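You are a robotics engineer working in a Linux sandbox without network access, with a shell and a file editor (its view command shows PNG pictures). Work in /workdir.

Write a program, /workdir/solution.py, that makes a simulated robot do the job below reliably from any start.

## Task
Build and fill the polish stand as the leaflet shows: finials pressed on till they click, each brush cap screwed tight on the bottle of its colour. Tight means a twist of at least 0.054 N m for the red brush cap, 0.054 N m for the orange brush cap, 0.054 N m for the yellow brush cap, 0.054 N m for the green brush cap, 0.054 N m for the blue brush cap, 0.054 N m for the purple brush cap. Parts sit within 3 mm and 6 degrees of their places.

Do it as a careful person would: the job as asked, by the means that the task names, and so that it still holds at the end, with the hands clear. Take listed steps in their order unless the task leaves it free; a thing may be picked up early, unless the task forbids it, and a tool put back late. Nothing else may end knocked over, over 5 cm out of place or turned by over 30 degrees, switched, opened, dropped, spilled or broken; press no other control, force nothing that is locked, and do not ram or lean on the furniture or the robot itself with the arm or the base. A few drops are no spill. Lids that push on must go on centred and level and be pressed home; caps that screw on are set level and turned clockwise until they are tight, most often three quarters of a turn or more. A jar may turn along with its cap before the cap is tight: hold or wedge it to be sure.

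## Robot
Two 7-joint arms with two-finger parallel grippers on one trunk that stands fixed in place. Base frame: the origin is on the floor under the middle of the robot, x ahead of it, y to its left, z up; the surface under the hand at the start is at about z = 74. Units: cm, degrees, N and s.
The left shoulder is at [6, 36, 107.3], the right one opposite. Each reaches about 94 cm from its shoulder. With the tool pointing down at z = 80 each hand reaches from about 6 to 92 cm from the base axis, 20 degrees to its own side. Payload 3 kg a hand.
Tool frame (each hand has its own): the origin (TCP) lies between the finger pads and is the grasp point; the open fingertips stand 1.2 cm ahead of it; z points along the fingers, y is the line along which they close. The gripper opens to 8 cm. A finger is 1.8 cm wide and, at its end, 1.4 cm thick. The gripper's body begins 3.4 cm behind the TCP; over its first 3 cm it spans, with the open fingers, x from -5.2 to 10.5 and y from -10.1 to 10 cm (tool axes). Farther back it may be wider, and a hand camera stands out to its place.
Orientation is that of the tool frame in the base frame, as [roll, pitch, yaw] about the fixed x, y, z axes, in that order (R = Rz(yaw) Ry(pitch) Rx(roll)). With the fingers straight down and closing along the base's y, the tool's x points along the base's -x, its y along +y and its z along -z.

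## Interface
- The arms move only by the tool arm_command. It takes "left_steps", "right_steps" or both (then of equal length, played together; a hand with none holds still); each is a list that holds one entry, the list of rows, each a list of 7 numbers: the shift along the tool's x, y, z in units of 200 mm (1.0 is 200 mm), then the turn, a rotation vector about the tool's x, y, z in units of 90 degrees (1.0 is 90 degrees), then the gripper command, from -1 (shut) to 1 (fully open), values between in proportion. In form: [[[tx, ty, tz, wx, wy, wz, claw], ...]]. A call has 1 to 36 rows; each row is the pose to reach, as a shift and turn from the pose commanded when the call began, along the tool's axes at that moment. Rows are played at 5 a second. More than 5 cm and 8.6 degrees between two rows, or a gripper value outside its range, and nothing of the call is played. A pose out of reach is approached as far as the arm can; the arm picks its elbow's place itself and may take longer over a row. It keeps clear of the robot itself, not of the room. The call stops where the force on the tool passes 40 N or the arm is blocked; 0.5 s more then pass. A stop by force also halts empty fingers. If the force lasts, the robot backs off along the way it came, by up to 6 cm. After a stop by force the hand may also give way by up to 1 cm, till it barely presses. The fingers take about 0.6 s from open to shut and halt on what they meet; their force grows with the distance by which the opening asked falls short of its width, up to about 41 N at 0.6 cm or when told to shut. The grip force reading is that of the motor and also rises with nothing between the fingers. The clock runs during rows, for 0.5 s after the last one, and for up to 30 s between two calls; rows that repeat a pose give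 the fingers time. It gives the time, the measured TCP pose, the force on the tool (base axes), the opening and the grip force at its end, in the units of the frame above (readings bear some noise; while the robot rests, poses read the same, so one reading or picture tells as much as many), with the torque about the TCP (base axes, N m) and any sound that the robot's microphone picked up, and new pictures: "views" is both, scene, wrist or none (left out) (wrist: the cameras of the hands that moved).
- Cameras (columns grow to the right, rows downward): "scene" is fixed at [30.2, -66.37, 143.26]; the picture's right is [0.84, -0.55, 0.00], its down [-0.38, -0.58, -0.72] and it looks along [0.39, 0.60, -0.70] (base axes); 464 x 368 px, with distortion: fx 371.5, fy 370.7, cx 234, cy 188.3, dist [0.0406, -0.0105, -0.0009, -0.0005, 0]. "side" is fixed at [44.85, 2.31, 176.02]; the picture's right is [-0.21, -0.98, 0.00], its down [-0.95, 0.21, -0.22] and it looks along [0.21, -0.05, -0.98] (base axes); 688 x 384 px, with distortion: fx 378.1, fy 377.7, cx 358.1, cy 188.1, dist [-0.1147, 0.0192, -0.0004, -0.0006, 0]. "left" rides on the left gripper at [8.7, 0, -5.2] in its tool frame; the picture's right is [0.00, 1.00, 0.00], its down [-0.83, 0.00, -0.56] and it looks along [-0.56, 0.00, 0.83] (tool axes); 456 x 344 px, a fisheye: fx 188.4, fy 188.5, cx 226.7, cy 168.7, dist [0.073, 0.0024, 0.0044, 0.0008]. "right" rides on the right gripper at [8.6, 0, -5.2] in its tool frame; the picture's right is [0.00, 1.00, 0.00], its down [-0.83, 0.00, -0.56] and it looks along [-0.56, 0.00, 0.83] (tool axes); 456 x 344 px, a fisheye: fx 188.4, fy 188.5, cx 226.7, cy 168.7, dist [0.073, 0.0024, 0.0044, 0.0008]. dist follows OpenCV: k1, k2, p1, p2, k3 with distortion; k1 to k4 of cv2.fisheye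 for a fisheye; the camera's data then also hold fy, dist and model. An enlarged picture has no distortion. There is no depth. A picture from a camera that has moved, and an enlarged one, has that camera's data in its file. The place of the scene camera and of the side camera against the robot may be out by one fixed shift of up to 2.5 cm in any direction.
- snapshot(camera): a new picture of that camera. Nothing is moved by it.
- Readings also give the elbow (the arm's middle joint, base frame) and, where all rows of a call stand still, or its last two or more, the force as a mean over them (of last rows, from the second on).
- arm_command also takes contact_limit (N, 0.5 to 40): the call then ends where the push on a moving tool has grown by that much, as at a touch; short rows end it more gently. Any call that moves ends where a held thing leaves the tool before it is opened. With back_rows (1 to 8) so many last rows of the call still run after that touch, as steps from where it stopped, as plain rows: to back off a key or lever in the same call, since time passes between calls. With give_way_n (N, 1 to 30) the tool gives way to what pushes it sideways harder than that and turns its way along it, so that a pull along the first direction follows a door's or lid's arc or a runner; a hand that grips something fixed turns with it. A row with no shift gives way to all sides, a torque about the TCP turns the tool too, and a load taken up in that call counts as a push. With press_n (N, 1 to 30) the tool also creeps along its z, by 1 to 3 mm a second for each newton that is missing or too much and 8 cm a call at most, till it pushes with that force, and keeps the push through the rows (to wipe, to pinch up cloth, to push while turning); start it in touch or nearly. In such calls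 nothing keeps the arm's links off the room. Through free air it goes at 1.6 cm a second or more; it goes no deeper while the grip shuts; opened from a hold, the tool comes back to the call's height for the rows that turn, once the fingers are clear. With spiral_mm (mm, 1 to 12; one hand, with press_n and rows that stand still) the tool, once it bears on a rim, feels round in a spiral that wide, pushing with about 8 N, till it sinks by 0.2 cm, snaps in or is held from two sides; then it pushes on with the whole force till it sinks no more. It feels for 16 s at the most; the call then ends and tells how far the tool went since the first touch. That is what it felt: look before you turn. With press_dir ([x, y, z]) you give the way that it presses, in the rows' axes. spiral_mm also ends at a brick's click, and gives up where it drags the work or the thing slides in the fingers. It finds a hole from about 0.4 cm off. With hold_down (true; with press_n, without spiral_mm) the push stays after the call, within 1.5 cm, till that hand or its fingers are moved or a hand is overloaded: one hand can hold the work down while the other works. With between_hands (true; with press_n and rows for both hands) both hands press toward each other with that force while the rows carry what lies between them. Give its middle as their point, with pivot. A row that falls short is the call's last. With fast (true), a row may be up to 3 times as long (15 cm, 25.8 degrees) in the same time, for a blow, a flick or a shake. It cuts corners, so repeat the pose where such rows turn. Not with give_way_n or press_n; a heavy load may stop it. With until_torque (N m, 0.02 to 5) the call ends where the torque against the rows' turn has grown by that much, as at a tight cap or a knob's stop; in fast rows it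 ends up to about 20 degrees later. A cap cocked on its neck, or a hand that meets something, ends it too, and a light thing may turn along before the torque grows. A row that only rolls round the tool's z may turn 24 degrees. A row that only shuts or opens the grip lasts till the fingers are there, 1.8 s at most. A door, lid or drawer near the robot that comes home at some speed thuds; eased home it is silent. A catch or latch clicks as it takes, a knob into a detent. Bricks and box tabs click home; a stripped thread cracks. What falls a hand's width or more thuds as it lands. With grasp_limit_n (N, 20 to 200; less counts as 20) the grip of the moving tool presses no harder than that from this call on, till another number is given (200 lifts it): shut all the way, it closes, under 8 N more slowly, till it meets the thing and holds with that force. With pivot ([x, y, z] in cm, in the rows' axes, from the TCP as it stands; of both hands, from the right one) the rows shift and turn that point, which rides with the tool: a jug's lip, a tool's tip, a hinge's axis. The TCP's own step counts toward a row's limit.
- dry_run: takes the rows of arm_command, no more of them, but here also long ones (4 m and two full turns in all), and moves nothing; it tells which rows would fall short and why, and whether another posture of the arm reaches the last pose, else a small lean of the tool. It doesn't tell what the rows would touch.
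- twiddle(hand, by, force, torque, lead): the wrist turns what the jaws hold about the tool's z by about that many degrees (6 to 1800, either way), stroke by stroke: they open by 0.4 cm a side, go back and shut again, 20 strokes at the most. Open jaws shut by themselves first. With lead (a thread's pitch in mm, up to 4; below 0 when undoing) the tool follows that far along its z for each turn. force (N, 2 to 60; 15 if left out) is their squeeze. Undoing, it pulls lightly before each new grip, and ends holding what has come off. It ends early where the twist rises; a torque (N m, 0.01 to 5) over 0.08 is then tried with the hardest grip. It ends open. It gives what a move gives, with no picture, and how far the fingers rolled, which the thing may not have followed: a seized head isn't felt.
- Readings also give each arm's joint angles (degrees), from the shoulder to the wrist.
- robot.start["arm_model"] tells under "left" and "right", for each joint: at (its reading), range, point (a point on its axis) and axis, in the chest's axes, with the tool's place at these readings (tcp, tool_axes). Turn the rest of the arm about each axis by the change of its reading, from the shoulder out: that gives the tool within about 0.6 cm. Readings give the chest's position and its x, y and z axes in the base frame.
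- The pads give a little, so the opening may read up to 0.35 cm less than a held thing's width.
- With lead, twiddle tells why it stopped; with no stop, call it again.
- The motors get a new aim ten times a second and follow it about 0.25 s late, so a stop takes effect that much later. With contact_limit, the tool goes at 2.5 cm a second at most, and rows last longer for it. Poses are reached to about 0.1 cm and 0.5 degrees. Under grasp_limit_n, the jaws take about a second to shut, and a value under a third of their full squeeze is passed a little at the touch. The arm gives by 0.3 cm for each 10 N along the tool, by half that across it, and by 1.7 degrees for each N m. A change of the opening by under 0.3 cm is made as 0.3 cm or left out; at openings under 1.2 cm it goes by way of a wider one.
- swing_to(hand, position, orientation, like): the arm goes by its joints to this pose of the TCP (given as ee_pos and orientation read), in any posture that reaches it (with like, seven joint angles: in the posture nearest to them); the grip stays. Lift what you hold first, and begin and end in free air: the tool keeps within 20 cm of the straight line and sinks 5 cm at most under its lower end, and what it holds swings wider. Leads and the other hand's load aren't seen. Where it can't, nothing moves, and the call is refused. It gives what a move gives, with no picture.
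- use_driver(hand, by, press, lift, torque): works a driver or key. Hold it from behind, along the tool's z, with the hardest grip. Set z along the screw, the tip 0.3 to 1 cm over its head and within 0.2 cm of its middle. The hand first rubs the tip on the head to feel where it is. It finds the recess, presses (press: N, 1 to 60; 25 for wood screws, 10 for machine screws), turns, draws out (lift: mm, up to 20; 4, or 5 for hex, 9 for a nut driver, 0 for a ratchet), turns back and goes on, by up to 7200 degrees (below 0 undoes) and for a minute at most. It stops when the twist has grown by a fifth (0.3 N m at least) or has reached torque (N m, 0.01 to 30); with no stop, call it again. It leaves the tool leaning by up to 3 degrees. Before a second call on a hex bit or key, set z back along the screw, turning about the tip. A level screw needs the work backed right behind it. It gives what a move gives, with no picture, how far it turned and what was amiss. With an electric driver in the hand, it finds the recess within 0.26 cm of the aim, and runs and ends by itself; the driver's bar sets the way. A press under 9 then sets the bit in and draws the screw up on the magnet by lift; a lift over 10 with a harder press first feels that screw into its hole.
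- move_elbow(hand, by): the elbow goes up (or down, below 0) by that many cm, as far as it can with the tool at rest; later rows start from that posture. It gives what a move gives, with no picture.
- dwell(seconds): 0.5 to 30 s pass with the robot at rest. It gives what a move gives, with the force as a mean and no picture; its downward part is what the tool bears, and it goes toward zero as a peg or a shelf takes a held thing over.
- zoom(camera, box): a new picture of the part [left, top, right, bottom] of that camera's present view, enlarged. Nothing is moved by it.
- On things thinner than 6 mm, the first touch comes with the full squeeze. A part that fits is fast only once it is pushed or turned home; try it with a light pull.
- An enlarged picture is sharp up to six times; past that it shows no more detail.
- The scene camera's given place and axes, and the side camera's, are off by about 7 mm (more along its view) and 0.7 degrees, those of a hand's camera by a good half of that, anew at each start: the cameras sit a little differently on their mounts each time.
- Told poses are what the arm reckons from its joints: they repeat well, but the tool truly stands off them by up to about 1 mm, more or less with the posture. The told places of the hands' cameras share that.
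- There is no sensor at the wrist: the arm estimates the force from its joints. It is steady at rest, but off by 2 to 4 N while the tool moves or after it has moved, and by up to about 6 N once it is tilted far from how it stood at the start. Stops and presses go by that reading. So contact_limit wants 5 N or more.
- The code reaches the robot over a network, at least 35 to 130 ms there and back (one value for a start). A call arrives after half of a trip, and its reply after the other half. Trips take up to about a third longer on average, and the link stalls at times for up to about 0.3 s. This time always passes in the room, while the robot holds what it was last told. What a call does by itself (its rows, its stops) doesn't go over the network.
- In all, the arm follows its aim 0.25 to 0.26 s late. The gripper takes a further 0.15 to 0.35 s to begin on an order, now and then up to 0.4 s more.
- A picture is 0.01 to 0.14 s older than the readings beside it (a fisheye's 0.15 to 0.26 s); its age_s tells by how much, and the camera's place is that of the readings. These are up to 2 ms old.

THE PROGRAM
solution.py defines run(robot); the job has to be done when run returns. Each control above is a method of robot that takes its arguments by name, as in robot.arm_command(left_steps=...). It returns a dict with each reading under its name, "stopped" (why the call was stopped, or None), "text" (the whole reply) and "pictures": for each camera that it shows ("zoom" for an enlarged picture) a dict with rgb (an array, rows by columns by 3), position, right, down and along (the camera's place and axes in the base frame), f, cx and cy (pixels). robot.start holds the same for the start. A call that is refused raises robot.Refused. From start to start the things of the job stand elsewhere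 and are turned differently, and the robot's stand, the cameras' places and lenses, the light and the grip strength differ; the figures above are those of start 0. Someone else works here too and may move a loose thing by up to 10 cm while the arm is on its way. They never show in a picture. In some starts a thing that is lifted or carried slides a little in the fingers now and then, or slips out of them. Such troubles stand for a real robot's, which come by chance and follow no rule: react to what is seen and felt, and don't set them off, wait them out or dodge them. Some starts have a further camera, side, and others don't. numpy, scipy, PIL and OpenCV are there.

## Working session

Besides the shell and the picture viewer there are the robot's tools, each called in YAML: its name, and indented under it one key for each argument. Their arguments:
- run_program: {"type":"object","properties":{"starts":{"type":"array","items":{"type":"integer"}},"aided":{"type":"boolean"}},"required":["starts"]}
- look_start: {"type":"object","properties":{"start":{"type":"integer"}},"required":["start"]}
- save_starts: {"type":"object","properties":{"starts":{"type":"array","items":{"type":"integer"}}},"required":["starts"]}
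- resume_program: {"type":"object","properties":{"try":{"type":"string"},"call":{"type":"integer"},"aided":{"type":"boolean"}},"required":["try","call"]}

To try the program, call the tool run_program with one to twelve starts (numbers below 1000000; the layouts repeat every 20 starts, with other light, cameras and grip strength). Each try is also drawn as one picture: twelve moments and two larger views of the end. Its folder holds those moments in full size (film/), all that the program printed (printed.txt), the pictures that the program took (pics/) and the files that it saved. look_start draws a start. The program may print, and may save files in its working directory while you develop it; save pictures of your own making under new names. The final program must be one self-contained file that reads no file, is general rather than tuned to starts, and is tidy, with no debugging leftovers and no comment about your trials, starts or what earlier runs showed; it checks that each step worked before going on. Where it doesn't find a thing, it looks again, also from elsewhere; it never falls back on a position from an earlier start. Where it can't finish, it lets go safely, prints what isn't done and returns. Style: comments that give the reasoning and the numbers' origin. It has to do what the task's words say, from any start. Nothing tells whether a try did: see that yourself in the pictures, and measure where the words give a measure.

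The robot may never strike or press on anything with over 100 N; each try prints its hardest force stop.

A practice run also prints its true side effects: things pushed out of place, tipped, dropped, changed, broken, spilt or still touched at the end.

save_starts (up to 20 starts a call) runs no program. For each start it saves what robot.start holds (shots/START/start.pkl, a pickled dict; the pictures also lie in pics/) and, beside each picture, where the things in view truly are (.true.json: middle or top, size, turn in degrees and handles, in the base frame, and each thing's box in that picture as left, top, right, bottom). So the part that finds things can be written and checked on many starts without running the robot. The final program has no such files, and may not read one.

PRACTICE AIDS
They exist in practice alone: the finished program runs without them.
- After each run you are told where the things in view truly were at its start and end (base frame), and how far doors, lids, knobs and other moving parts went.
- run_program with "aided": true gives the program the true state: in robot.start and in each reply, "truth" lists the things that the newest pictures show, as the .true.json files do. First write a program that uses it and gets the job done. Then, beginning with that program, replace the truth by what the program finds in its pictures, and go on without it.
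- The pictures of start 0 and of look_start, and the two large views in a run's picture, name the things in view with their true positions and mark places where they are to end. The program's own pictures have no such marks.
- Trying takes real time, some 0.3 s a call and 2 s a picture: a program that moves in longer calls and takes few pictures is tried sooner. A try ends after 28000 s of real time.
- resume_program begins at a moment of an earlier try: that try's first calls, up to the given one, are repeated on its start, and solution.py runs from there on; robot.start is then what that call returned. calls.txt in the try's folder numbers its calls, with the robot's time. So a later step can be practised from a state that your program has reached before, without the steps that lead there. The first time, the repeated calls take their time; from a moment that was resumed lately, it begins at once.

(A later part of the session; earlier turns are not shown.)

```bash
cd /workdir && cat src/h_scene.py
```

```text
# ----------------------------------------------------------------------------------------------
# Keeping track of where things are.
# ----------------------------------------------------------------------------------------------

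FRONT_ROW, BACK_ROW = ("red", "orange", "yellow"), ("green", "blue", "purple")  # from the left
COLOURS = FRONT_ROW + BACK_ROW
WORK_AREA = (36, 102, -66, 50)  # the part of the table that the hands can get at
COARSE = (0.5, 0.3, 0.2, 0.12, 0.08, 0.05)  # reaches for a fit that starts half a cm off

# The turns to try in a search. Sign and leaflet face the robot more or less.
TURNS = dict(bottle=np.arange(0, 90, 15), finial=[0], knob=[0], board=np.arange(-150, -29, 6),
             leaflet=np.arange(-140, -39, 5))


def seek_standing(views, thing, things, height=TABLE):
    """Looks for a thing that stands at this height. Gives its pose, or None."""
    kind, hidden = thing.kind, 0
    if kind == "cap":
        kind = "knob"
    elif kind == "sign":
        kind, hidden = "board", HOLDER_HEIGHT - HOLDER_FLOOR
    rest = shift(z=0.3) @ turn(-30 * X) if kind == "leaflet" else shift(z=hidden)
    rests = [(shift(z=height) @ rest, TURNS.get(kind, np.arange(-180, 0, 5)))]
    others = [other for other in things if other is not thing]
    T = search(views, Thing(kind, thing.colour), others, rests, WORK_AREA)
    return None if T is None else T @ shift(z=-hidden)


def on_side(thing):
    """The pose of a thing that lies on the plane z = 0, with its top toward x."""
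    return shift(z=thing.shape.halves[0, 0]) @ turn(90 * Y) @ pose(-thing.shape.centres[0])


def seek_fallen(views, thing, things):
    """Looks for a small thing that may have landed anyhow, on the table or on something else. Its
    colour in pictures from several sides gives its middle; there, all its leans are tried."""
    def tumbling(trial):
        return Freedom(trial.T @ pose(centre), (0.5, 0.5, 0.5, 10, 10, 10 * (thing.kind == "bottle")), [trial])

    others, centre = [other for other in things if other is not thing], thing.shape.centres[0]
    masks = [open_ground(view, thing, others) for view in views]
    heights = TABLE + spread(0.8, 11, 0.6)
    points = grid(spread(*WORK_AREA[:2], 0.6), spread(*WORK_AREA[2:], 0.6), heights)
    likes = []
    for view, mask in zip(views, masks):
        like = cv2.GaussianBlur(colour_map(view, thing.colour) * mask, (0, 0), view.focal * thing.shape.halves[0, 0] / 50)
        pixels = view.project(points.reshape(-1, len(heights), 3)).astype(np.float32)
        likes.append(cv2.remap(like, pixels, None, cv2.INTER_LINEAR).ravel())
    likes = np.sort(likes, 0)
    merit = likes[-2] + likes.mean(0) / 2  # it takes two pictures to fix a point
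    leans = [turn(yaw * Z) @ turn(lean * Y) @ turn(spin * Z) @ pose(-centre)
             for lean in (0, 25, 50, 72, 90, 108) for yaw in range(0, 360 if lean else 1, 20)
             for spin in ((0, 30, 60) if thing.kind == "bottle" else (0,))]
    shifts = grid(*[spread(-0.8, 0.8, 0.4)] * 3)
    best = (PRESENT, None)
    for _ in range(3):
        if merit.max() < 0.3:
            break
        point = points[merit.argmax()]
        merit[np.linalg.norm(points - point, axis=1) < 2.5] = 0
        starts = []
        for T in pose(point) @ np.array(leans):
            scores = sum(likeness(view, thing, mask, T, shifts) for view, mask in zip(views, masks))
            starts.append((scores.max(), pose(shifts[scores.argmax()]) @ T))
        starts = [T for _, T in sorted(starts, key=lambda start: -start[0])[:40]]
        best = max(best, weigh(views, thing, others, starts, tumbling, COARSE[:4]), key=lambda found: found[0])
    note("fallen", thing.name, best[0])
    return best[1]


class Scene:
    """The things, the two arms, and the looking that keeps the poses true."""

    def __init__(self, robot):
        self.right, self.left = self.arms = Arm(robot, "right"), Arm(robot, "left")
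        self.slab, self.leaflet = Thing("slab", "white"), Thing("leaflet", "white")
        self.sign, self.holder, self.rack = Thing("sign", "black"), Thing("holder", None), Thing("rack", None)
        self.riser = Thing("riser", "black")
        self.bars = [Thing("bar", "brown", "well bar") for _ in range(2)]
        self.bottles = {c: Thing("bottle", c, c + " bottle") for c in COLOURS}
        self.caps = {c: Thing("cap", c, c + " cap") for c in COLOURS}
        self.finials = [Thing("finial", "brass") for _ in range(2)]
        # In the order of finding them: big things first, so that no small one is seen in them.
        self.all = [self.slab, self.leaflet, self.sign, self.holder, self.riser, *self.bars,
                    *self.bottles.values(), *self.caps.values(), self.rack, *self.finials]

    @property
    def things(self):
        return [thing for thing in self.all if thing.T is not None]

    def riders(self, base):
        return [rider for thing in self.things if thing.base is base for rider in [thing] + self.riders(thing)]

    def move_to(self, thing, T):
        motion = T @ inv(thing.T)
        for part in [thing] + self.riders(thing):
            part.T = motion @ part.T

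    def other(self, arm):
        return self.left if arm is self.right else self.right

    def use(self, arm):
        """Makes an arm ready for work and takes the other one out of the way."""
        self.other(arm).park(self.things)
        if arm.wound:
            arm.park(self.things)
        return arm

    def overlook(self, arm, y, x=57.7, tilt=0):
        """A wide picture from above, from a height that clears everything on the table."""
        self.use(arm).travel(arm.within_reach(shift(x, y, TABLE + 33) @ tool_down(0, tilt)), self.things)
        return arm.picture(WIDE)

    def circle(self, arm, point, stations):
        """Pictures of a point from several sides: (distance, yaw, tilt) for each."""
        views = []
        for station in stations:
            T = arm.facing(point, *station)
            arm.travel(arm.within_reach(shift(z=max(0, TABLE + 22 - T[2, 3])) @ T), self.things)
            views.append(arm.look(point + grid((-11, 11), (-11, 11), [0])))
        return views

    def survey(self):
        """Finds everything and works out how the cameras sit on their mounts.

        A mount's error of several mm shifts all that the camera sees in a way that turns with
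        the hand, so pictures of the same things from several sides give it away.
        """
        right, left = self.arms
        wide = [self.overlook(right, -50)]
        for y in (-24, -4, 14, -40):
            wide.append(self.overlook(right, y))
            right.table = np.median([view.image[:300] for view in wide], (0, 1, 2))
            if self.find_slab(wide[-1]):
                break
        else:
            raise Setback("the slab is not to be seen")
        mounts = [Freedom(np.eye(4), [0.5] * 6, eye=arm) for arm in self.arms]
        coarse = (1.4, 1.0, 0.7, 0.5, 0.3, 0.2, 0.1)
        views = wide[-1:] + self.circle(right, apply(self.slab.T, 3 * Z),
                                        ((29, 0, 0), (36, 35, 15), (29, 90, -5), (29, -80, -25)))
        trials = []
        for T in (self.slab.T, self.slab.T @ turn(180 * Z)):  # only its posts tell front from back
            self.slab.T, right.error, mounts[0].total = T, np.eye(4), np.zeros(6)
            freedoms = [mounts[0], on_table(self.slab, 1.0)]
            for count in range(1, len(views) + 1):  # one more side at a time keeps each edge within reach
                support, _ = fit(views[:count], [self.slab], self.things, freedoms, coarse)[self.slab]
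            trials.append((support, self.slab.T, right.error, mounts[0].total))
        note("slab", *[t[0] for t in trials])
        _, self.slab.T, right.error, mounts[0].total = max(trials, key=lambda trial: trial[0])

        wide += [self.overlook(left, y) for y in (28, self.slab.T[1, 3] + 16)]
        left.table = np.median([view.image[:300] for view in wide[-2:]], (0, 1, 2))
        fit(wide[-1:], [self.slab], self.things, mounts[1:], coarse)
        wide.append(self.overlook(left, 0, 68, 25))  # the back of the table, for what stands tall
        for thing in self.all:
            self.find_in(wide, thing)
        bottles = [b.T[:3, 3] for b in self.bottles.values() if b.T is not None] or [self.slab.T[:3, 3]]
        views += self.circle(left, np.mean(bottles, 0) + 2 * Z, ((29, 60, -25), (36, -20, 15), (29, -100, -5)))
        views += [view for view in wide if view not in views]
        subjects = [thing for thing in self.things if thing is not self.leaflet]
        freedoms = mounts + [on_table(thing) for thing in subjects]
        fit(views, subjects, self.things, freedoms, (0.5, 0.35, 0.25))
        freedoms += [Freedom(view.tool, [0.03] * 6, views=[view]) for view in views]  # each posture's sag
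        fit(views, subjects, self.things, freedoms, (0.2, 0.12, 0.08, 0.05))
        for thing in self.all:
            if not self.find_in(views, thing) and thing.colour:
                with contextlib.suppress(Missing):  # it is looked for again when its turn has come
                    self.hunt(thing, lambda fresh: self.find_in(fresh, thing))

    def find_slab(self, view):
        def loosely(thing):  # the camera's height and tilt are not known well yet
            return Freedom(pose(thing.T[:3, 3]), (0.5, 0.5, 0.5, 0.5, 0.5, 3), [thing])

        T = search([view], self.slab, [], [(shift(z=TABLE), np.arange(-180, 0, 5))], WORK_AREA, loosely)
        if T is not None:
            self.slab.T = shift(*T[:2, 3], TABLE) @ turn(yaw_of(T) * Z)
        return T is not None

    def find_in(self, views, thing):
        """Looks in these pictures for a thing whose place is not known. Tells whether it now is."""
        if thing.T is None and thing.colour:
            height = dict(cap=RACK_HEIGHT, sign=HOLDER_FLOOR).get(thing.kind, 0)
            thing.T = seek_standing(views, thing, self.things, TABLE + height)
            if thing is self.sign and thing.T is not None:
                self.holder.T, thing.base = thing.T @ shift(z=-height), self.holder
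            if thing.kind == "cap":
                self.find_rack()
        return thing.T is not None

    def find_rack(self):
        """The rack has the table's colour, so it is found by the row of caps that stand in it."""
        caps = list(self.caps.values())
        if all(cap.T is not None and cap.base is None for cap in caps):
            points = np.array([cap.T[:2, 3] for cap in caps])
            along = np.linalg.svd(points - points.mean(0))[2][0]
            self.rack.T = shift(*points.mean(0), TABLE) @ turn(math.degrees(math.atan2(along[1], along[0])) * Z)
            for cap in caps:
                cap.base = self.rack

    def measure(self, arm, views, subjects, reaches=(0.18, 0.12, 0.08, 0.05)):
        """Refits things, and what the hand holds, to pictures taken from about one posture."""
        freedoms = [Freedom(pose(arm.tool[:3, 3]), (0, 0, 0.05, 0.04, 0.04, 0), [arm.held] * bool(arm.held), views)]
        for thing in self.things:
            riders = self.riders(thing)
            if thing is arm.held:
                thing.T = views[-1].tool @ arm.grip
                freedoms.append(Freedom(views[-1].tool, (0.06, 0.06, 0.06, 0.4, 0.7, 0.4), [thing]))
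            elif thing.base is None and any(t in subjects for t in [thing] + riders):
                freedoms.append(on_table(thing, also=riders))
            elif thing in subjects:  # it has only its play on the base
                freedoms.append(on_table(thing, 0.04, 2.0 if thing.kind == "bottle" else 0.1, riders))
        support = fit(views, subjects, self.things, freedoms, reaches)
        arm.sag = views[-1].tool @ inv(arm.told)
        if arm.held:
            arm.grip = inv(views[-1].tool) @ arm.held.T
        return support

    def relocate(self, views, thing):
        """Finds a thing anew in these pictures, and with it all that it stands on or carries.
        Tells whether it was found."""
        root = thing
        while root.base is not None:
            root = root.base
        group = [root] + self.riders(root)
        if len(group) == 1:
            T = None if thing.kind == "cap" else seek_standing(views, thing, self.things)
            if T is None and thing.kind in ("bottle", "cap", "finial"):
                T = seek_fallen(views, thing, self.things)
            thing.T = thing.T if T is None else T
            return T is not None

        # What stands on top shows best. Where it is found, the group is turned about it till the
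        # edges of all fit.
        anchor = max(group, key=lambda t: (t.kind in ("cap", "sign"), t is thing and not self.riders(t),
                                           t.kind == "bottle", t.kind == "bar", t.T[2, 3]))
        T = seek_standing(views, anchor, [t for t in self.things if t not in group], anchor.T[2, 3])
        if T is None:
            return False
        trials = [(0.6, root.T)]  # a true fit finds over 0.75 of the edges
        offset = pose(-anchor.T[:3, 3]) @ root.T
        for angle in range(-60, 61, 5):
            self.move_to(root, pose(T[:3, 3]) @ turn(angle * Z) @ offset)
            support = fit(views, group, self.things, [on_table(root, also=group[1:])], COARSE[:4])
            trials.append((share_found(support), root.T))
        best = max(trials, key=lambda trial: trial[0])
        note("group", root.name, best[0], vec(best[1]))
        self.move_to(root, best[1])
        return best is not trials[0]

    def hunt(self, thing, found):
        """Takes pictures till found(pictures) is true: first round the thing's last place, from
        three sides, then all over the table. Gives the pictures."""
        free = [arm for arm in self.arms if not arm.held]
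        point = np.r_[(self.slab if thing.T is None else thing).T[:2, 3], TABLE + 2]
        nearest = min(free, key=lambda arm: norm(point - arm.shoulder))
        stations = [(nearest, nearest.facing(point, 36, yaw * nearest.sign, tilt))
                    for yaw, tilt in ((0, -10), (-75, -15), (60, -25))]
        stations += [(arm, shift(x, y * arm.sign, TABLE + 33) @ tool_down(0, tilt)) for arm in free
                     for x, y, tilt in ((58, 0, 0), (70, 8, 25), (76, 28, 0), (58, 26, 0), (58, 52, 0), (40, 16, 0))]
        views = []
        for arm, T in stations:
            self.use(arm).travel(arm.within_reach(T), self.things)
            views.append(arm.picture(WIDE))
            if len(views) > 1 and found(views[-3:]):
                return views
        raise Missing(thing, "is nowhere to be seen")
```

```bash
cd /workdir && cat src/i_job.py
```

```text
# ----------------------------------------------------------------------------------------------
# Taking things and setting them down.
# ----------------------------------------------------------------------------------------------


class Place(collections.namedtuple("Place", "base seat depth")):
    """Where a thing is to go: its base (None for the table), its pose on that, and how far it has
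    to be lowered from the first touch."""

    @property
    def T(self):
        return self.seat if self.base is None else self.base.T @ self.seat

    def tool(self, arm, height):
        """The tool pose that holds the arm's load this high over its seat."""
        return shift(z=height) @ self.T @ inv(arm.grip)

    def misfit(self, thing):
        """How far the worst corner of a thing is over or under its seat."""
        return abs(thing.corners() - thing.corners(self.T))[:, 2].max()


SEATED = 0.3  # the task's 3 mm
NUDGES = ((0, 0), (0, 0), (0.08, 0), (-0.08, 0), (0, 0.08), (0, -0.08))  # about the parts' play


class Hands(Scene):

    def obstacles(self, thing):
        return Obstacles([other for other in self.things if other is not thing])

    def stand(self):
        """The parts that make up the stand's frame so far."""
        return [self.slab] + [t for t in self.riders(self.slab) if t.kind in ("riser", "bar")]

    def confirm(self, arm, thing):
        """Looks whether a thing is where it is thought to be, and measures it there."""
        views = [arm.look(thing.corners(), 25)]
        evidence, T = weigh(views, thing, self.things, near(thing, thing.T))
        note("confirm", thing.name, evidence, vec(inv(thing.T) @ T))
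        if evidence < PRESENT:
            thing.tried.clear()  # no grasp is to blame
            raise Missing(thing)
        self.move_to(thing, T)
        self.measure(arm, views, [thing])

    def approach(self, arm, thing, grasp):
        """Brings the open fingers round a thing, after a last look at it from just above."""
        self.use(arm).set_gap(grasp.width + OPEN_BY)
        aside = shift(0, -14, 7) if thing is self.sign else np.eye(4)  # seen edge on, it shows too little
        arm.travel(arm.within_reach(shift(z=6) @ thing.T @ aside @ grasp.pose), self.things)
        self.confirm(arm, thing)
        arm.go(shift(z=3.5) @ thing.T @ grasp.pose, 1.0, rest=0, contact_limit=10)
        arm.go(thing.T @ grasp.pose, 0.4, rest=2, contact_limit=10)

    def grab(self, arm, thing, grasp):
        arm.set_gap(0)
        if abs(arm.gap - grasp.width) > min(0.4, grasp.width / 2):
            raise Missing(thing, "is not between the fingers")

    def pick(self, thing, move):
        arm, grasp = move.arm, move.grasp
        note("plan", thing.name, move.arm.side, vec(move.grasp.pose), move.cost)
        thing.tried[arm, move.index] += 1
        self.approach(arm, thing, grasp)
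        self.grab(arm, thing, grasp)
        # While it still stands on its base its height is known, which makes this the best moment
        # to measure how it lies in the fingers.
        self.measure(arm, [arm.look(thing.corners())], [thing])
        arm.held, arm.grip, thing.base = thing, inv(arm.tool) @ thing.T, None
        note("grip", vec(arm.grip @ grasp.pose))
        arm.go(shift(z=5.5) @ arm.sag @ arm.aim, 0.8)  # that clears a bottle, known or not

    def look_at_load(self, arm, also=()):
        """Takes pictures of the load and follows it if it has slid between the pads. The sign is
        edge on to its own hand's camera, so the other hand looks as well."""
        thing = arm.held
        views = [arm.look([*thing.corners(), *also])]
        tool, things = views[0].tool, self.things
        if thing is self.sign:
            views.append(self.other(arm).look(thing.corners(), 25))
            things.append(types.SimpleNamespace(T=tool, shape=views[0].hand))  # it hides a part
        T = slid_to(views, thing, things, tool, arm.grip)
        if T is not None:
            arm.grip, thing.T = inv(tool) @ T, T
        return views[0]

    def aim_at(self, arm, place):
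        """Measures the load and the place in the same pictures, so that the camera's own errors
        fall out of the difference."""
        thing, views, bases = arm.held, [], []
        if place.base is not None:
            bases = [place.base]
            if place.base not in (self.rack, self.holder):
                bases = list(dict.fromkeys(self.stand() + bases))
            views = [arm.look(bases[0].corners())]
            if thing is self.riser and len(views[0].edges(self.slab, self.things)[0]) < 40:
                arm.go(shift(x=-6) @ arm.tool, rest=3)  # it hides the slab, so a look past its side
                views = [arm.look(self.slab.corners())]
        mouth = grid((-1.5, 1.5), (-1.5, 1.5), place.depth + thing.shape.corners()[..., 2].min())
        views.append(self.look_at_load(arm, apply(place.T, mouth)))
        if bases:
            self.measure(arm, views, bases, (0.5, 0.3, 0.2))
        support = self.measure(arm, views, bases + [thing] * (thing is not self.sign))
        if bases and share_found({base: support[base] for base in bases}) < 0.55:  # 0.75 and up is usual
            raise Missing(bases[0])

    def lower(self, arm, place, nudge):
        """Lowers the load into its place: gently at the rim, more firmly once it is guided."""
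        def tool(height):
            return shift(*nudge) @ place.tool(arm, height)

        arm.go(tool(place.depth + 0.4), 0.3, rest=2)
        note("hover", vec(inv(place.T) @ arm.held.T))
        stopped = arm.line(tool(max(place.depth - 0.6, 0)), 0.1, contact_limit=8)
        note("entry", vec(inv(place.T) @ arm.held.T), stopped)
        for _ in range(3):
            height = arm.held.T[2, 3] - place.T[2, 3]
            if height > 0.15 and (height < place.depth - 0.4 or not stopped):
                stopped = arm.line(tool(0), 0.25, contact_limit=18)
                note("deep", vec(inv(place.T) @ arm.held.T))

    def slot_in(self, arm, place):
        """The slot is only 0.1 wider and longer than the sign, which also hides it. So the corner
        under the hand goes in first, well inside the slot's length; it is drawn against the
        slot's end, and then the other corner is let down."""
        grasp = inv(arm.grip)

        def tool(depth, inward, lean):
            return place.T @ shift(0, across, place.depth - depth) @ on_corner(grasp, lean, inward) @ grasp

        for across in (0, -0.07, 0.07, -0.14, 0.14, -0.21, 0.21):
            arm.go(tool(-0.6, 0.8, 7), 0.3, rest=2)
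            stopped = arm.line(tool(0.8, 0.8, 7), 0.12, contact_limit=8)
            note("peck", across, vec(inv(tool(0.8, 0.8, 7) @ arm.grip) @ arm.held.T), stopped)
            if arm.tool[2, 3] < tool(0.5, 0.8, 7)[2, 3]:
                # Drawing 0.6 too far keeps the corner at the end; the sign gives way in the pads.
                # Turning back 2.2 degrees too far then makes up for that at the hand's height.
                arm.go(tool(0.8, -0.6, 7), 0.2)
                for lean in (5, 3, 1, -1, -2.2):
                    arm.go(tool(0.8, -0.6, lean), 0.15, rest=0)
                note("level", vec(inv(place.T) @ arm.held.T))
                arm.line(tool(place.depth, -0.6, -2.2), 0.15, rest=2, contact_limit=10)
                note("down", vec(inv(place.T) @ arm.held.T))
                break

    def watch(self, arm, place):
        """Sets a hand where it sees the face of the sign at a place: over the caps, but under the
        other hand, and with 4 cm to spare for that arm's moves."""
        obstacles = Obstacles(self.things)
        for distance, tilt, angle in itertools.product((32, 40, 50), (25, 38, 10), (30, 45, 60)):
            T = arm.facing(apply(place.T, 12 * Z), distance, yaw_of(place.T) + 90 - angle * arm.sign, tilt)
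            if hand_cost(arm, T, arm.gap, obstacles) < 3 and arm.room(T, obstacles, arm.gap) > 2.9:
                if arm.can_reach([T, shift(y=-4 * arm.sign) @ T]):
                    return arm.travel(T, self.things)

    def suited(self, arm, place):
        """The place with its seat turned as suits the hand that holds the load, or None."""
        obstacles = self.obstacles(arm.held)
        places = [place._replace(seat=place.seat @ turn(angle * Z)) for angle in arm.held.shape.turns]
        costs = [hand_cost(arm, place.tool(arm, 0), arm.gap + LET_GO_BY, obstacles) for place in places]
        return next((places[k] for k in np.argsort(costs)
                     if costs[k] < math.inf and self.feasible(arm, [places[k].tool(arm, 0)])), None)

    def put(self, arm, place):
        """Brings the load to its place and lets it go there, once it is seen to be down."""
        thing = self.use(arm).held
        for nudge in NUDGES:
            place = self.suited(arm, place)
            if place is None:
                raise Setback(f"the {thing.name} cannot be set down as it is held")
            arm.travel(place.tool(arm, place.depth + 1.5), self.things)
            if thing is self.sign:
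                self.watch(self.other(arm), place)
            self.aim_at(arm, place)
            if thing is self.sign:
                self.slot_in(arm, place)
            else:
                self.lower(arm, place, nudge)
            if arm.held.T[2, 3] - place.T[2, 3] < 0.7:  # it may only have given way in the pads
                self.look_at_load(arm)
                note("misfit", place.misfit(thing))
                if place.misfit(thing) < SEATED + 0.1:
                    arm.held, thing.T, thing.base = None, place.T, place.base
                    return self.let_go(arm)
            arm.go(shift(z=place.depth + 1.5 - thing.T[2, 3] + place.T[2, 3]) @ arm.tool, 0.4, rest=3)
        raise Setback(f"the {thing.name} does not go in")

    def let_go(self, arm):
        arm.held = None
        arm.set_gap(arm.gap + LET_GO_BY)
        arm.go(shift(z=5) @ arm.sag @ arm.aim, 1.0, rest=3)

    def is_seated(self, views, thing, T):
        """Whether a thing shows at this pose on the stand. Its hole or post leaves it no way
        sideways, so that what offset there is tells its height."""
        def rising(trial):
            return Freedom(T, (0.04, 0.04, 0.5, 0.3, 1.0, 0.3), [trial])

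        evidence, seen = weigh(views, thing, self.things, [T], rising, (0.3, 0.2, 0.12))
        note("seated", thing.name, evidence, vec(inv(T) @ seen))
        return evidence > PRESENT and abs(thing.corners(seen) - thing.corners(T)).max() < SEATED

    def check_seat(self, arm, thing):
        views = [arm.look(thing.corners(), 40)]
        self.measure(arm, views, [t for t in self.stand() if t is not thing], (0.3, 0.2, 0.12, 0.08))
        return self.is_seated(views, thing, thing.T)

    def free_spots(self, thing, radius):
        """Places on the table with this much room round them, the handiest first."""
        obstacles = self.obstacles(thing)
        spots = [shift(x, y, TABLE) @ turn(90 * Z) for x, y in grid(spread(42, 78, 4), spread(-52, 40, 4))]
        return [Place(None, T, 0) for T in sorted(spots, key=lambda T: norm(T[:2, 3] - (54, 0)))
                if np.linalg.norm(obstacles.cloud[:, :2] - T[:2, 3], axis=1).min() > radius
                and obstacles.room(thing.shape, shift(z=6) @ T @ shift(z=-3 * (thing.kind != "cap"))) > 2.9]

    def spare_spots(self, thing):
        """Where a thing can be left upright for a while, the handiest first."""
        if thing is self.sign:
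            return [Place(self.holder, shift(z=HOLDER_FLOOR), HOLDER_HEIGHT - HOLDER_FLOOR)]
        if thing.kind != "cap":
            return self.free_spots(thing, 6)[:8] + self.free_spots(thing, 14)[:4]
        caps = [cap for cap in self.things if cap.kind == "cap" and cap is not thing]
        holes = [Place(self.rack, shift(RACK_PITCH * (k - 2.5), 0, RACK_HEIGHT), STEM) for k in range(6)]
        return [hole for hole in holes
                if self.rack.T is not None and all(norm((hole.T - cap.T)[:3, 3]) > 2 for cap in caps)]

    def feasible(self, arm, tools):
        """Whether the arm gets to these poses, coming from above and leaving that way."""
        if math.inf in map(arm.strain, tools):
            return False
        if all(T[2, 2] < -0.85 for T in tools):  # within 30 degrees of upright, strain is right
            return True
        return self.use(arm).can_reach([shift(z=z) @ T for T in tools for z in (6, 0, 6)])

    def plan(self, thing, start, end):
        """The easiest move that takes a thing from one pose to another, or None."""
        options = moves(self.arms, thing, start, end, self.things)
        return next((move for move in options if self.feasible(move.arm, move.tools)), None)

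    def fetch(self, thing, place):
        """Takes a thing into a hand that can bring it to its place. Gives that arm."""
        if thing.base is self.holder:
            return self.pull_out(thing, place)
        for _ in range(3):
            move = self.plan(thing, thing.T, place.T)
            if move:
                self.pick(thing, move)
                return move.arm
            if not (self.relay(thing, place) or self.rake(thing, place) or self.lay_out(thing, place)):
                break
        raise Setback(f"neither hand can bring the {thing.name} to its place")

    def relay(self, thing, place):
        """Takes a thing to a spot from which a hand can bring it on. Tells whether there is one."""
        options = []
        for spot in self.spare_spots(thing):
            first = self.plan(thing, thing.T, spot.T)
            second = first and self.plan(thing, spot.T, place.T)
            if second:
                options.append((first.cost + second.cost, first, spot))
        if options:
            _, move, spot = min(options, key=lambda option: option[0])
            note("relay", thing.name, move.arm.side, vec(spot.seat))
            self.pick(thing, move)
            self.put(move.arm, spot)
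        return bool(options)

    def lay_out(self, thing, place):
        """To stand a fallen thing up, the hand has to lean far over from the side of its top. Where
        there is no room for that, it is first laid elsewhere. Tells whether that was of any use."""
        if thing.T[2, 2] > 0.95:
            return False
        for spot, yaw in itertools.product(self.free_spots(thing, 14)[:12:3], (90, 45, 135, 0, 180)):
            spot = spot._replace(seat=spot.seat @ turn(yaw * Z) @ on_side(thing))
            move = self.plan(thing, thing.T, spot.T)
            if move and any(self.plan(thing, spot.T, goal.T) for goal in [place] + self.spare_spots(thing)[-3:]):
                note("lay out", thing.name, move.arm.side, vec(spot.seat))
                self.pick(thing, move)
                self.put(move.arm, spot)
                return True
        return False

    def rake(self, block, place):
        """Draws a long block aside with the shut fingertips, where the hand, which is 20 cm wide,
        has no room to grasp it. Tells whether that was of any use."""
        if block.kind not in ("riser", "bar"):
            return False
        obstacles, (_, half_width, half_height) = self.obstacles(block), block.shape.halves[0, :3]
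        for pull, tilt, arm, spin in itertools.product(range(2, 9), (0, 12, 25), self.arms, (0, 180)):
            start = block.T @ turn(spin * Z)
            end = start @ shift(y=-pull)
            hook = shift(0, half_width + 1.0, max(0.5, 2 * half_height - 1.5)) @ tool_down(90, tilt) @ shift(z=-1.2)
            tools = [start @ shift(y=0.6) @ hook, end @ hook]
            if (sum(hand_cost(arm, T, 0, obstacles) for T in tools) < math.inf
                    and all(obstacles.room(block.shape, start @ shift(0, -y, 1)) > 0.5 for y in range(1, pull + 1))
                    and self.plan(block, end, place.T)):
                note("rake", arm.side, pull, tilt)
                self.approach(arm, block, Grasp(inv(block.T) @ tools[0], -OPEN_BY, 0))
                arm.go(tools[1], 0.4, rest=2, contact_limit=15)
                block.T = end
                self.let_go(arm)
                return True
        return False

    def pull_out(self, sign, place):
        """Takes the sign out of its holder. The fingers have to lie along its faces, which leaves
        a far sign out of reach. But a hand that leans toward the robot reaches farther, the more so
        with its fingers wide open: the far one tips the sign and its light holder toward the hand.
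        The holder settles back as the sign comes out."""
        def leaning(lean):
            short = min(SIGN_HELD * math.sin(math.radians(lean)), 3.2)  # open fingers span 4 each way
            met = sign.T @ shift(z=SIGN_HELD) @ turn(lean * X) @ shift(0, -short, -SIGN_HELD)
            for move in moves(self.arms, sign, met, place.T, self.things):
                yield move.cost + 2 * (lean > 0), lean, short, move

        for _, lean, short, move in heapq.merge(*map(leaning, range(0, 37, 3))):
            in_slot = [place.T @ on_corner(move.grasp.pose, angle) @ move.grasp.pose for angle in (8, -4)]
            if self.feasible(move.arm, move.tools + in_slot):
                break
        else:
            raise Setback("neither hand can bring the sign to its place")
        arm, grasp = move.arm, move.grasp
        note("plan", arm.side, lean, vec(grasp.pose), move.cost)
        sign.tried[arm, move.index] += 1
        self.approach(arm, sign, Grasp(inv(sign.T) @ move.tools[0], grasp.width + 2 * short, 0))
        edge = shift(0, -self.holder.shape.halves[0, 1], -HOLDER_FLOOR)
        for angle in range(lean + 1):  # no further than it takes to keep it within reach
            tipped = sign.T @ edge @ turn(angle * X) @ inv(edge)
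            if arm.strain(tipped @ grasp.pose) <= arm.strain(move.tools[0]):
                break
        arm.go(tipped @ grasp.pose, 0.3)
        for gap in np.arange(arm.gap - 1, 1.2, -1):  # by steps, so that it is not flung over
            arm.set_gap(gap)
        self.grab(arm, sign, grasp)
        arm.held, arm.grip, sign.base = sign, inv(grasp.pose), None
        arm.go(tipped @ shift(z=5.5) @ grasp.pose, 0.4)
        return arm
```

```bash
cd /workdir && cat src/j_steps.py dev/hook.py dev/full.py
```

```text
# ----------------------------------------------------------------------------------------------
# The job.
# ----------------------------------------------------------------------------------------------

CAP_RESTS, CAP_TIGHT = 4.08, 3.63  # the height of a cap's rim over its bottle's foot
TWIST = 0.14  # N m; 0.054 is asked for, and the wrist's reading wavers by up to 0.06
LEAD = 3  # mm a turn: a cap sinks by 0.45 cm in the turn and a half that it takes
ATTEMPTS = 6


class Job(Hands):

    def steps(self):
        """The leaflet's steps in their order: each part and its place. A place is worked out only
        when its turn has come, since a bar may have gone on either way round."""
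        slab, (front_bar, back_bar) = self.slab, self.bars
        yield self.riser, Place(slab, shift(0, POST_Y, SLAB_HEIGHT), POST_TOP - SLAB_HEIGHT)
        yield front_bar, Place(slab, shift(0, PIN_Y, SLAB_HEIGHT), PIN_TOP - SLAB_HEIGHT)
        level = SLAB_HEIGHT + RISER_HEIGHT
        yield back_bar, Place(slab, shift(0, POST_Y, level), POST_TOP - level)
        level += BAR_HEIGHT + 0.1  # a finial comes to rest 0.1 short of its click
        for finial, x in zip(self.finials, (-POST_X, POST_X)):
            yield finial, Place(slab, shift(x, POST_Y, level), POST_TOP - level)
        for bar, row in ((back_bar, BACK_ROW), (front_bar, FRONT_ROW)):
            for colour, x in zip(row, (-WELL_PITCH, 0, WELL_PITCH)):
                yield self.bottles[colour], Place(bar, shift(x * np.sign(bar.T[:3, 0] @ slab.T[:3, 0])), BAR_HEIGHT)
        # The front row first: a hand that turns there would strike the caps of the back row.
        for colour in ("orange", "red", "yellow", "green", "purple", "blue"):
            yield self.caps[colour], Place(self.bottles[colour], shift(z=CAP_RESTS), NECK_TOP + STEM - CAP_RESTS)
        yield self.sign, Place(slab, shift(0, SLOT_Y, SLAB_HEIGHT - SLOT_DEPTH), SLOT_DEPTH)

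    def upright_over(self, thing, grasp, gap):
        """The arm that best stands over a round thing like this, and the grasp turned for it."""
        obstacles = self.obstacles(thing)
        options = []
        for arm in self.arms:
            spin, cost = best_spin(arm, thing, thing.T, grasp, gap, obstacles)
            options.append((cost + norm((arm.tool - thing.T)[:2, 3]) / 100, arm, spin @ grasp))
        cost, arm, grasp = min(options, key=lambda option: option[0])
        if cost == math.inf:
            raise Setback(f"no hand can stand upright over the {thing.name}")
        return self.use(arm), grasp

    def press_home(self, finial):
        """Presses a finial down with the shut fingertips till it clicks, which takes about 15 N.
        The arm gives way by about 0.5 cm for each 10 N, so each step adds about 4 N. It also
        creeps sideways, which would jam the finial on its post, so each step takes that back."""
        def clicked():
            return sum(arm.clicks for arm in self.arms) > self.finials.index(finial)

        arm, grasp = self.upright_over(finial, shift(z=FINIAL_HEIGHT + 1.2) @ DOWN, 0)
        touch, back = finial.T @ grasp, np.zeros(2)
        arm.travel(shift(z=3) @ touch, self.things)
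        arm.set_gap(0)
        for depth in np.arange(-0.2, 2.5, 0.2):
            if clicked() or arm.force[2] > 32:
                break
            arm.line(shift(*back, -depth) @ touch, 0.3)
            back += 0.8 * (touch - arm.tool)[:2, 3]
        arm.go(shift(z=5) @ touch, 0.8)
        if not clicked():
            raise Setback("the finial did not click")
        finial.T = shift(z=-0.1) @ finial.T

    def tighten(self, cap):
        """Screws down a cap that rests on its bottle's thread. The square well holds the bottle."""
        grasp = min(grasps("cap"), key=lambda g: g.cost)
        arm, turned = self.upright_over(cap, grasp.pose, grasp.width + OPEN_BY)
        self.approach(arm, cap, grasp._replace(pose=turned))
        for _ in range(4):  # the last go proves the one before: a tight cap turns no more
            stopped = arm.twiddle(by=720, torque=TWIST, lead=LEAD)
            tight = "twist" in (stopped or "") and arm.reading["fingers rolled"] < 25
            if tight:
                break
        cap.T = cap.base.T @ shift(z=CAP_TIGHT)
        self.let_go(arm)
        if not tight:
            raise Setback(f"the {cap.name} is not tight")
        if not self.check_seat(arm, cap):
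            # It has bound part way, so it is cocked: undone, it settles level on the thread.
            self.approach(arm, cap, grasp._replace(pose=inv(cap.T) @ shift(z=-4.8) @ arm.tool))
            arm.twiddle(by=-720, lead=-LEAD)
            cap.T = cap.base.T @ shift(z=CAP_RESTS)
            raise Setback(f"the {cap.name} did not run down its thread")

    def install(self, thing, place):
        """One step of the leaflet, taken up from wherever the last attempt has left it."""
        if thing.base is not place.base:
            arm = next((arm for arm in self.arms if arm.held), None) or self.fetch(thing, place)
            self.put(arm, place)
            if thing is self.sign:
                arm = self.use(self.other(arm))
                self.watch(arm, place)
            if not self.check_seat(arm, thing):
                thing.base = None
                raise Missing(thing, "does not sit in its place")
        if thing.kind == "finial":
            self.press_home(thing)
        elif thing.kind == "cap":
            self.tighten(thing)

    def set_aside(self, arm):
        """Gets rid of a load: upright on a spare spot if it can, else gently as it hangs."""
        thing = arm.held
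        spot = next((spot for spot in self.spare_spots(thing) if self.suited(arm, spot)), None)
        if spot:
            try:
                return self.put(arm, spot)
            except Setback as setback:
                print(f"Setting the {thing.name} aside: {setback}.")
        if self.use(arm).held:
            middle = thing.corners().mean(0)
            radius = np.linalg.norm(thing.corners() - middle, axis=1).max() + 5
            free = min(self.free_spots(thing, radius) or self.free_spots(thing, 0),
                       key=lambda spot: norm((spot.T[:3, 3] - middle)[:2]))
            arm.travel(shift(*(free.T[:3, 3] - middle)[:2], TABLE + 4 - thing.corners()[:, 2].min()) @ arm.tool, self.things)
            arm.line(shift(z=-6) @ arm.tool, 0.2, contact_limit=6)
            self.let_go(arm)
        raise Missing(thing, "had to be put down")

    def recover(self, thing, place, setback):
        """Gets the hands clear after a setback and finds out how things stand now."""
        for arm in self.arms:
            if arm.tool[2, 3] < TABLE + 24:
                if not arm.held:
                    arm.set_gap(arm.gap + LET_GO_BY)
                arm.line(shift(z=4) @ arm.tool, 0.6, rest=3, contact_limit=15)
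            if arm.held and not isinstance(setback, Missing):
                if arm.held is self.sign:
                    return  # it stands nowhere but in a slot, so it is best kept in the hand
                self.set_aside(arm)
        lost = setback.thing if isinstance(setback, Missing) else thing

        def found(views):
            if lost is thing and thing.base is None and self.is_seated(views, thing, place.T):
                thing.T, thing.base = place.T, place.base  # it fell into its place
                return True
            return self.find_in(views, lost) if lost.T is None else self.relocate(views, lost)

        views = self.hunt(lost, found)
        note("found", lost.name, vec(lost.T))
        for other in self.things:  # what else is loose may have been moved too
            if other.base is None and other.kind in ("riser", "bar", "bottle", "finial") and other is not thing:
                if 0 < weigh(views, other, self.things, [other.T])[0] < PRESENT:
                    note("also", other.name, self.relocate(views, other), vec(other.T))

    def persist(self, thing, place):
        """Does a step, looking again and trying anew after each setback."""
        setback = Missing(thing) if thing.T is None else None
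        for _ in range(ATTEMPTS):
            try:
                if setback:
                    self.recover(thing, place, setback)
                return self.install(thing, place)
            except Setback as new:
                print(f"Setback at the {thing.name}: {new}.")
                setback = new
        raise setback

    def withdraw(self):
        """Leaves both hands empty and well above the table."""
        for arm in self.arms:
            with contextlib.suppress(Setback):
                if arm.held:
                    self.set_aside(arm)
            with contextlib.suppress(Setback):
                if arm.held:  # there is no way to a free spot: down till it rests on something
                    arm.line(shift(z=TABLE - arm.tool[2, 3]) @ arm.tool, 0.3, contact_limit=6)
                    self.let_go(arm)
            with contextlib.suppress(Setback):
                arm.line(arm.within_reach(shift(z=max(0, TABLE + 32 - arm.tool[2, 3])) @ arm.tool), 2.0)


def run(robot):
    job = Job(robot)
    done = []
    try:
        job.survey()
        for thing, place in job.steps():
            job.persist(thing, place)
            done.append(thing)
        print("The stand is built and filled.")
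    except Setback as setback:
        parts = [job.riser, *job.bars, *job.finials, *job.bottles.values(), *job.caps.values(), job.sign]
        print(f"Giving up: {setback}. Not done: {', '.join(p.name for p in parts if p not in done)}.")
    job.withdraw()

# ======== dev hooks ========
import pickle, base64, zlib, time, traceback
np.set_printoptions(precision=2,suppress=True,linewidth=170)
def vec(T): return np.r_[T[:3,3],turn_of(T)]
LOG=open('log.txt','w'); NP=[0]; NC=[0]
def log(*a): print(*a,file=LOG,flush=True)
def note(*a): log('  >',*[('%.2f'%x if isinstance(x,float) else x[:40] if isinstance(x,str) else x) for x in a])
_print=print
def print(*a,**k):
    _print(*a,**k)
    if 'file' not in k: _print('##',*a,file=LOG,flush=True)
STD=('time_s','left_','right_','chest','left joints','right joints')
class Spy:
    def __init__(s,r): s.r=r; s.start=r.start; s.Refused=r.Refused
    def __getattr__(s,n):
        f=getattr(s.r,n)
        def g(**k):
            NC[0]+=1
            try: r=f(**k)
            except Exception as e: log(NC[0],'EXC',n,str(e)[:300]); raise
            if n in('zoom','snapshot'):
                NP[0]+=1; p=list(r['pictures'].values())[0]
                if SAVE: pickle.dump(p,open('p%03d.pkl'%NP[0],'wb'))
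                return r
            h='left' if 'left_steps' in k or k.get('hand')=='left' else 'right'
            extra=[l for l in r['text'].split('\n') if not l.startswith(STD)]
            o={a:b for a,b in k.items() if not a.endswith('steps')}
            if h+'_ee_pos' in r: log(NC[0],'%.0f'%r['time_s'],h[0],'' if n=='arm_command' else n,len(k[h+'_steps'][0]) if h+'_steps' in k else '',o or '',r[h+'_ee_pos'],r[h+'_orientation'],*([ 'q',np.round(r[h+'_joint angles']).astype(int),'e',r[h+'_elbow']] if JOINTS else []),'F',r[h+'_contact_force'],'g',r[h+'_finger_gap'],r[h+'_grip_force'],' | '.join(extra).replace('the force on the tool changed by as much as was asked; the commanded pose now lies on the row\'s line, as far along as the tool got','TOUCH'))
            else: log(NC[0],n,r['text'])
            return r
        return g
SAVE=True; JOINTS=False
_pic=Arm.picture
def pic(s,box):
    v=_pic(s,box); v.n=NP[0]; return v
Arm.picture=pic
def overlay(v,subjects,things,reach=2.5):
    g=v.image**(1/GAMMA); im=np.ascontiguousarray(np.clip(g[:,:,::-1]*(135/np.percentile(g,75)),0,255).astype(np.uint8))
    for t in subjects:
        P,tg,w=v.edges(t,things)
        if not len(P): continue
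        _,off,d=v.match(P,tg,reach)
        for a,o,dd in zip(v.project(P),off,d): cv2.circle(im,tuple(np.round(a*16).astype(int)),12,(0,255,0) if dd>0 and abs(o)<reach*.6 else (0,0,255),-1,cv2.LINE_AA,4)
    cv2.putText(im,str(v.n),(4,16),0,.55,(255,255,255)); return im
_measure=Scene.measure
def measure(s,arm,views,subjects,*a,**k):
    before={t:t.T.copy() for t in subjects}; grip=arm.grip if arm.held else None
    if SAVE: pickle.dump((state(s),arm.side,[(v.n,v.sag,arm.gap) for v in views],[s.all.index(t) for t in subjects if t in s.all]),open('m%03d.pkl'%views[-1].n,'wb'))
    r=_measure(s,arm,views,subjects,*a,**k)
    log('   measure',[v.n for v in views],'sag',vec(inv(arm.told)@arm.tool)[2:5],*['%s %.2f/%d %s'%(t.name,*r[t],(vec(arm.grip@inv(grip)) if t is arm.held else vec(inv(before[t])@t.T)[[0,1,5]])) for t in subjects])
    for v in views: cv2.imwrite('o%03d.jpg'%v.n,overlay(v,subjects,s.things))
    return r
Scene.measure=measure
def state(j):
    return dict(things=[(t.T,j.all.index(t.base) if t.base else None) for t in j.all],
      arms=[{k:(j.all.index(v) if k=='held' and v else {a:(b if a!='rgb' else b.shape) for a,b in v.items()} if k=='lens' else {a:b for a,b in v.items() if a not in('pictures','arm_model','truth','text')} if k=='reading' else v) for k,v in a.__dict__.items() if k!='robot'} for a in j.arms],
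      extra={k:v for k,v in j.__dict__.items() if isinstance(v,(int,float,str,bool))})
def restore(robot,st):
    class R: start=None
    j=Job.__new__(Job); init=Arm.__init__; Arm.__init__=lambda s,r,side:None; Job.__init__(j,robot); Arm.__init__=init
    for t,(T,b) in zip(j.all,st['things']): t.T=T; t.base=None if b is None else j.all[b]
    for a,d in zip(j.arms,st['arms']):
        a.clicks=0; a.__dict__.update(d); a.robot=robot; a.held=None if d['held'] is None else j.all[d['held']]; a.lens=dict(d['lens'],rgb=np.zeros(d['lens']['rgb']))
    j.__dict__.update(st['extra']); return j
def save(j,name):
    pickle.dump(state(j),open('st_%s.pkl'%name,'wb')); log('== saved',name,'call',NC[0])
def resumed(robot): return restore(Spy(robot),pickle.loads(zlib.decompress(base64.b64decode(STATE))))
def dump(j):
    for t in j.all: log('  ',t.name,None if t.T is None else (t.T[:3,3].round(2),round(yaw_of(t.T),1)))
_run=run
_persist=Job.persist
def persist(s,thing,place):
    save(s,'%02d'%len(glob.glob('st_*.pkl'))); log('==== STEP',thing.name,'cpu %.0f'%time.process_time())
    if thing is s.riser: dump(s)
    return _persist(s,thing,place)
Job.persist=persist
import glob
def run(robot):
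    try: _run(Spy(robot))
    except Exception: print(traceback.format_exc()[-1500:])
```

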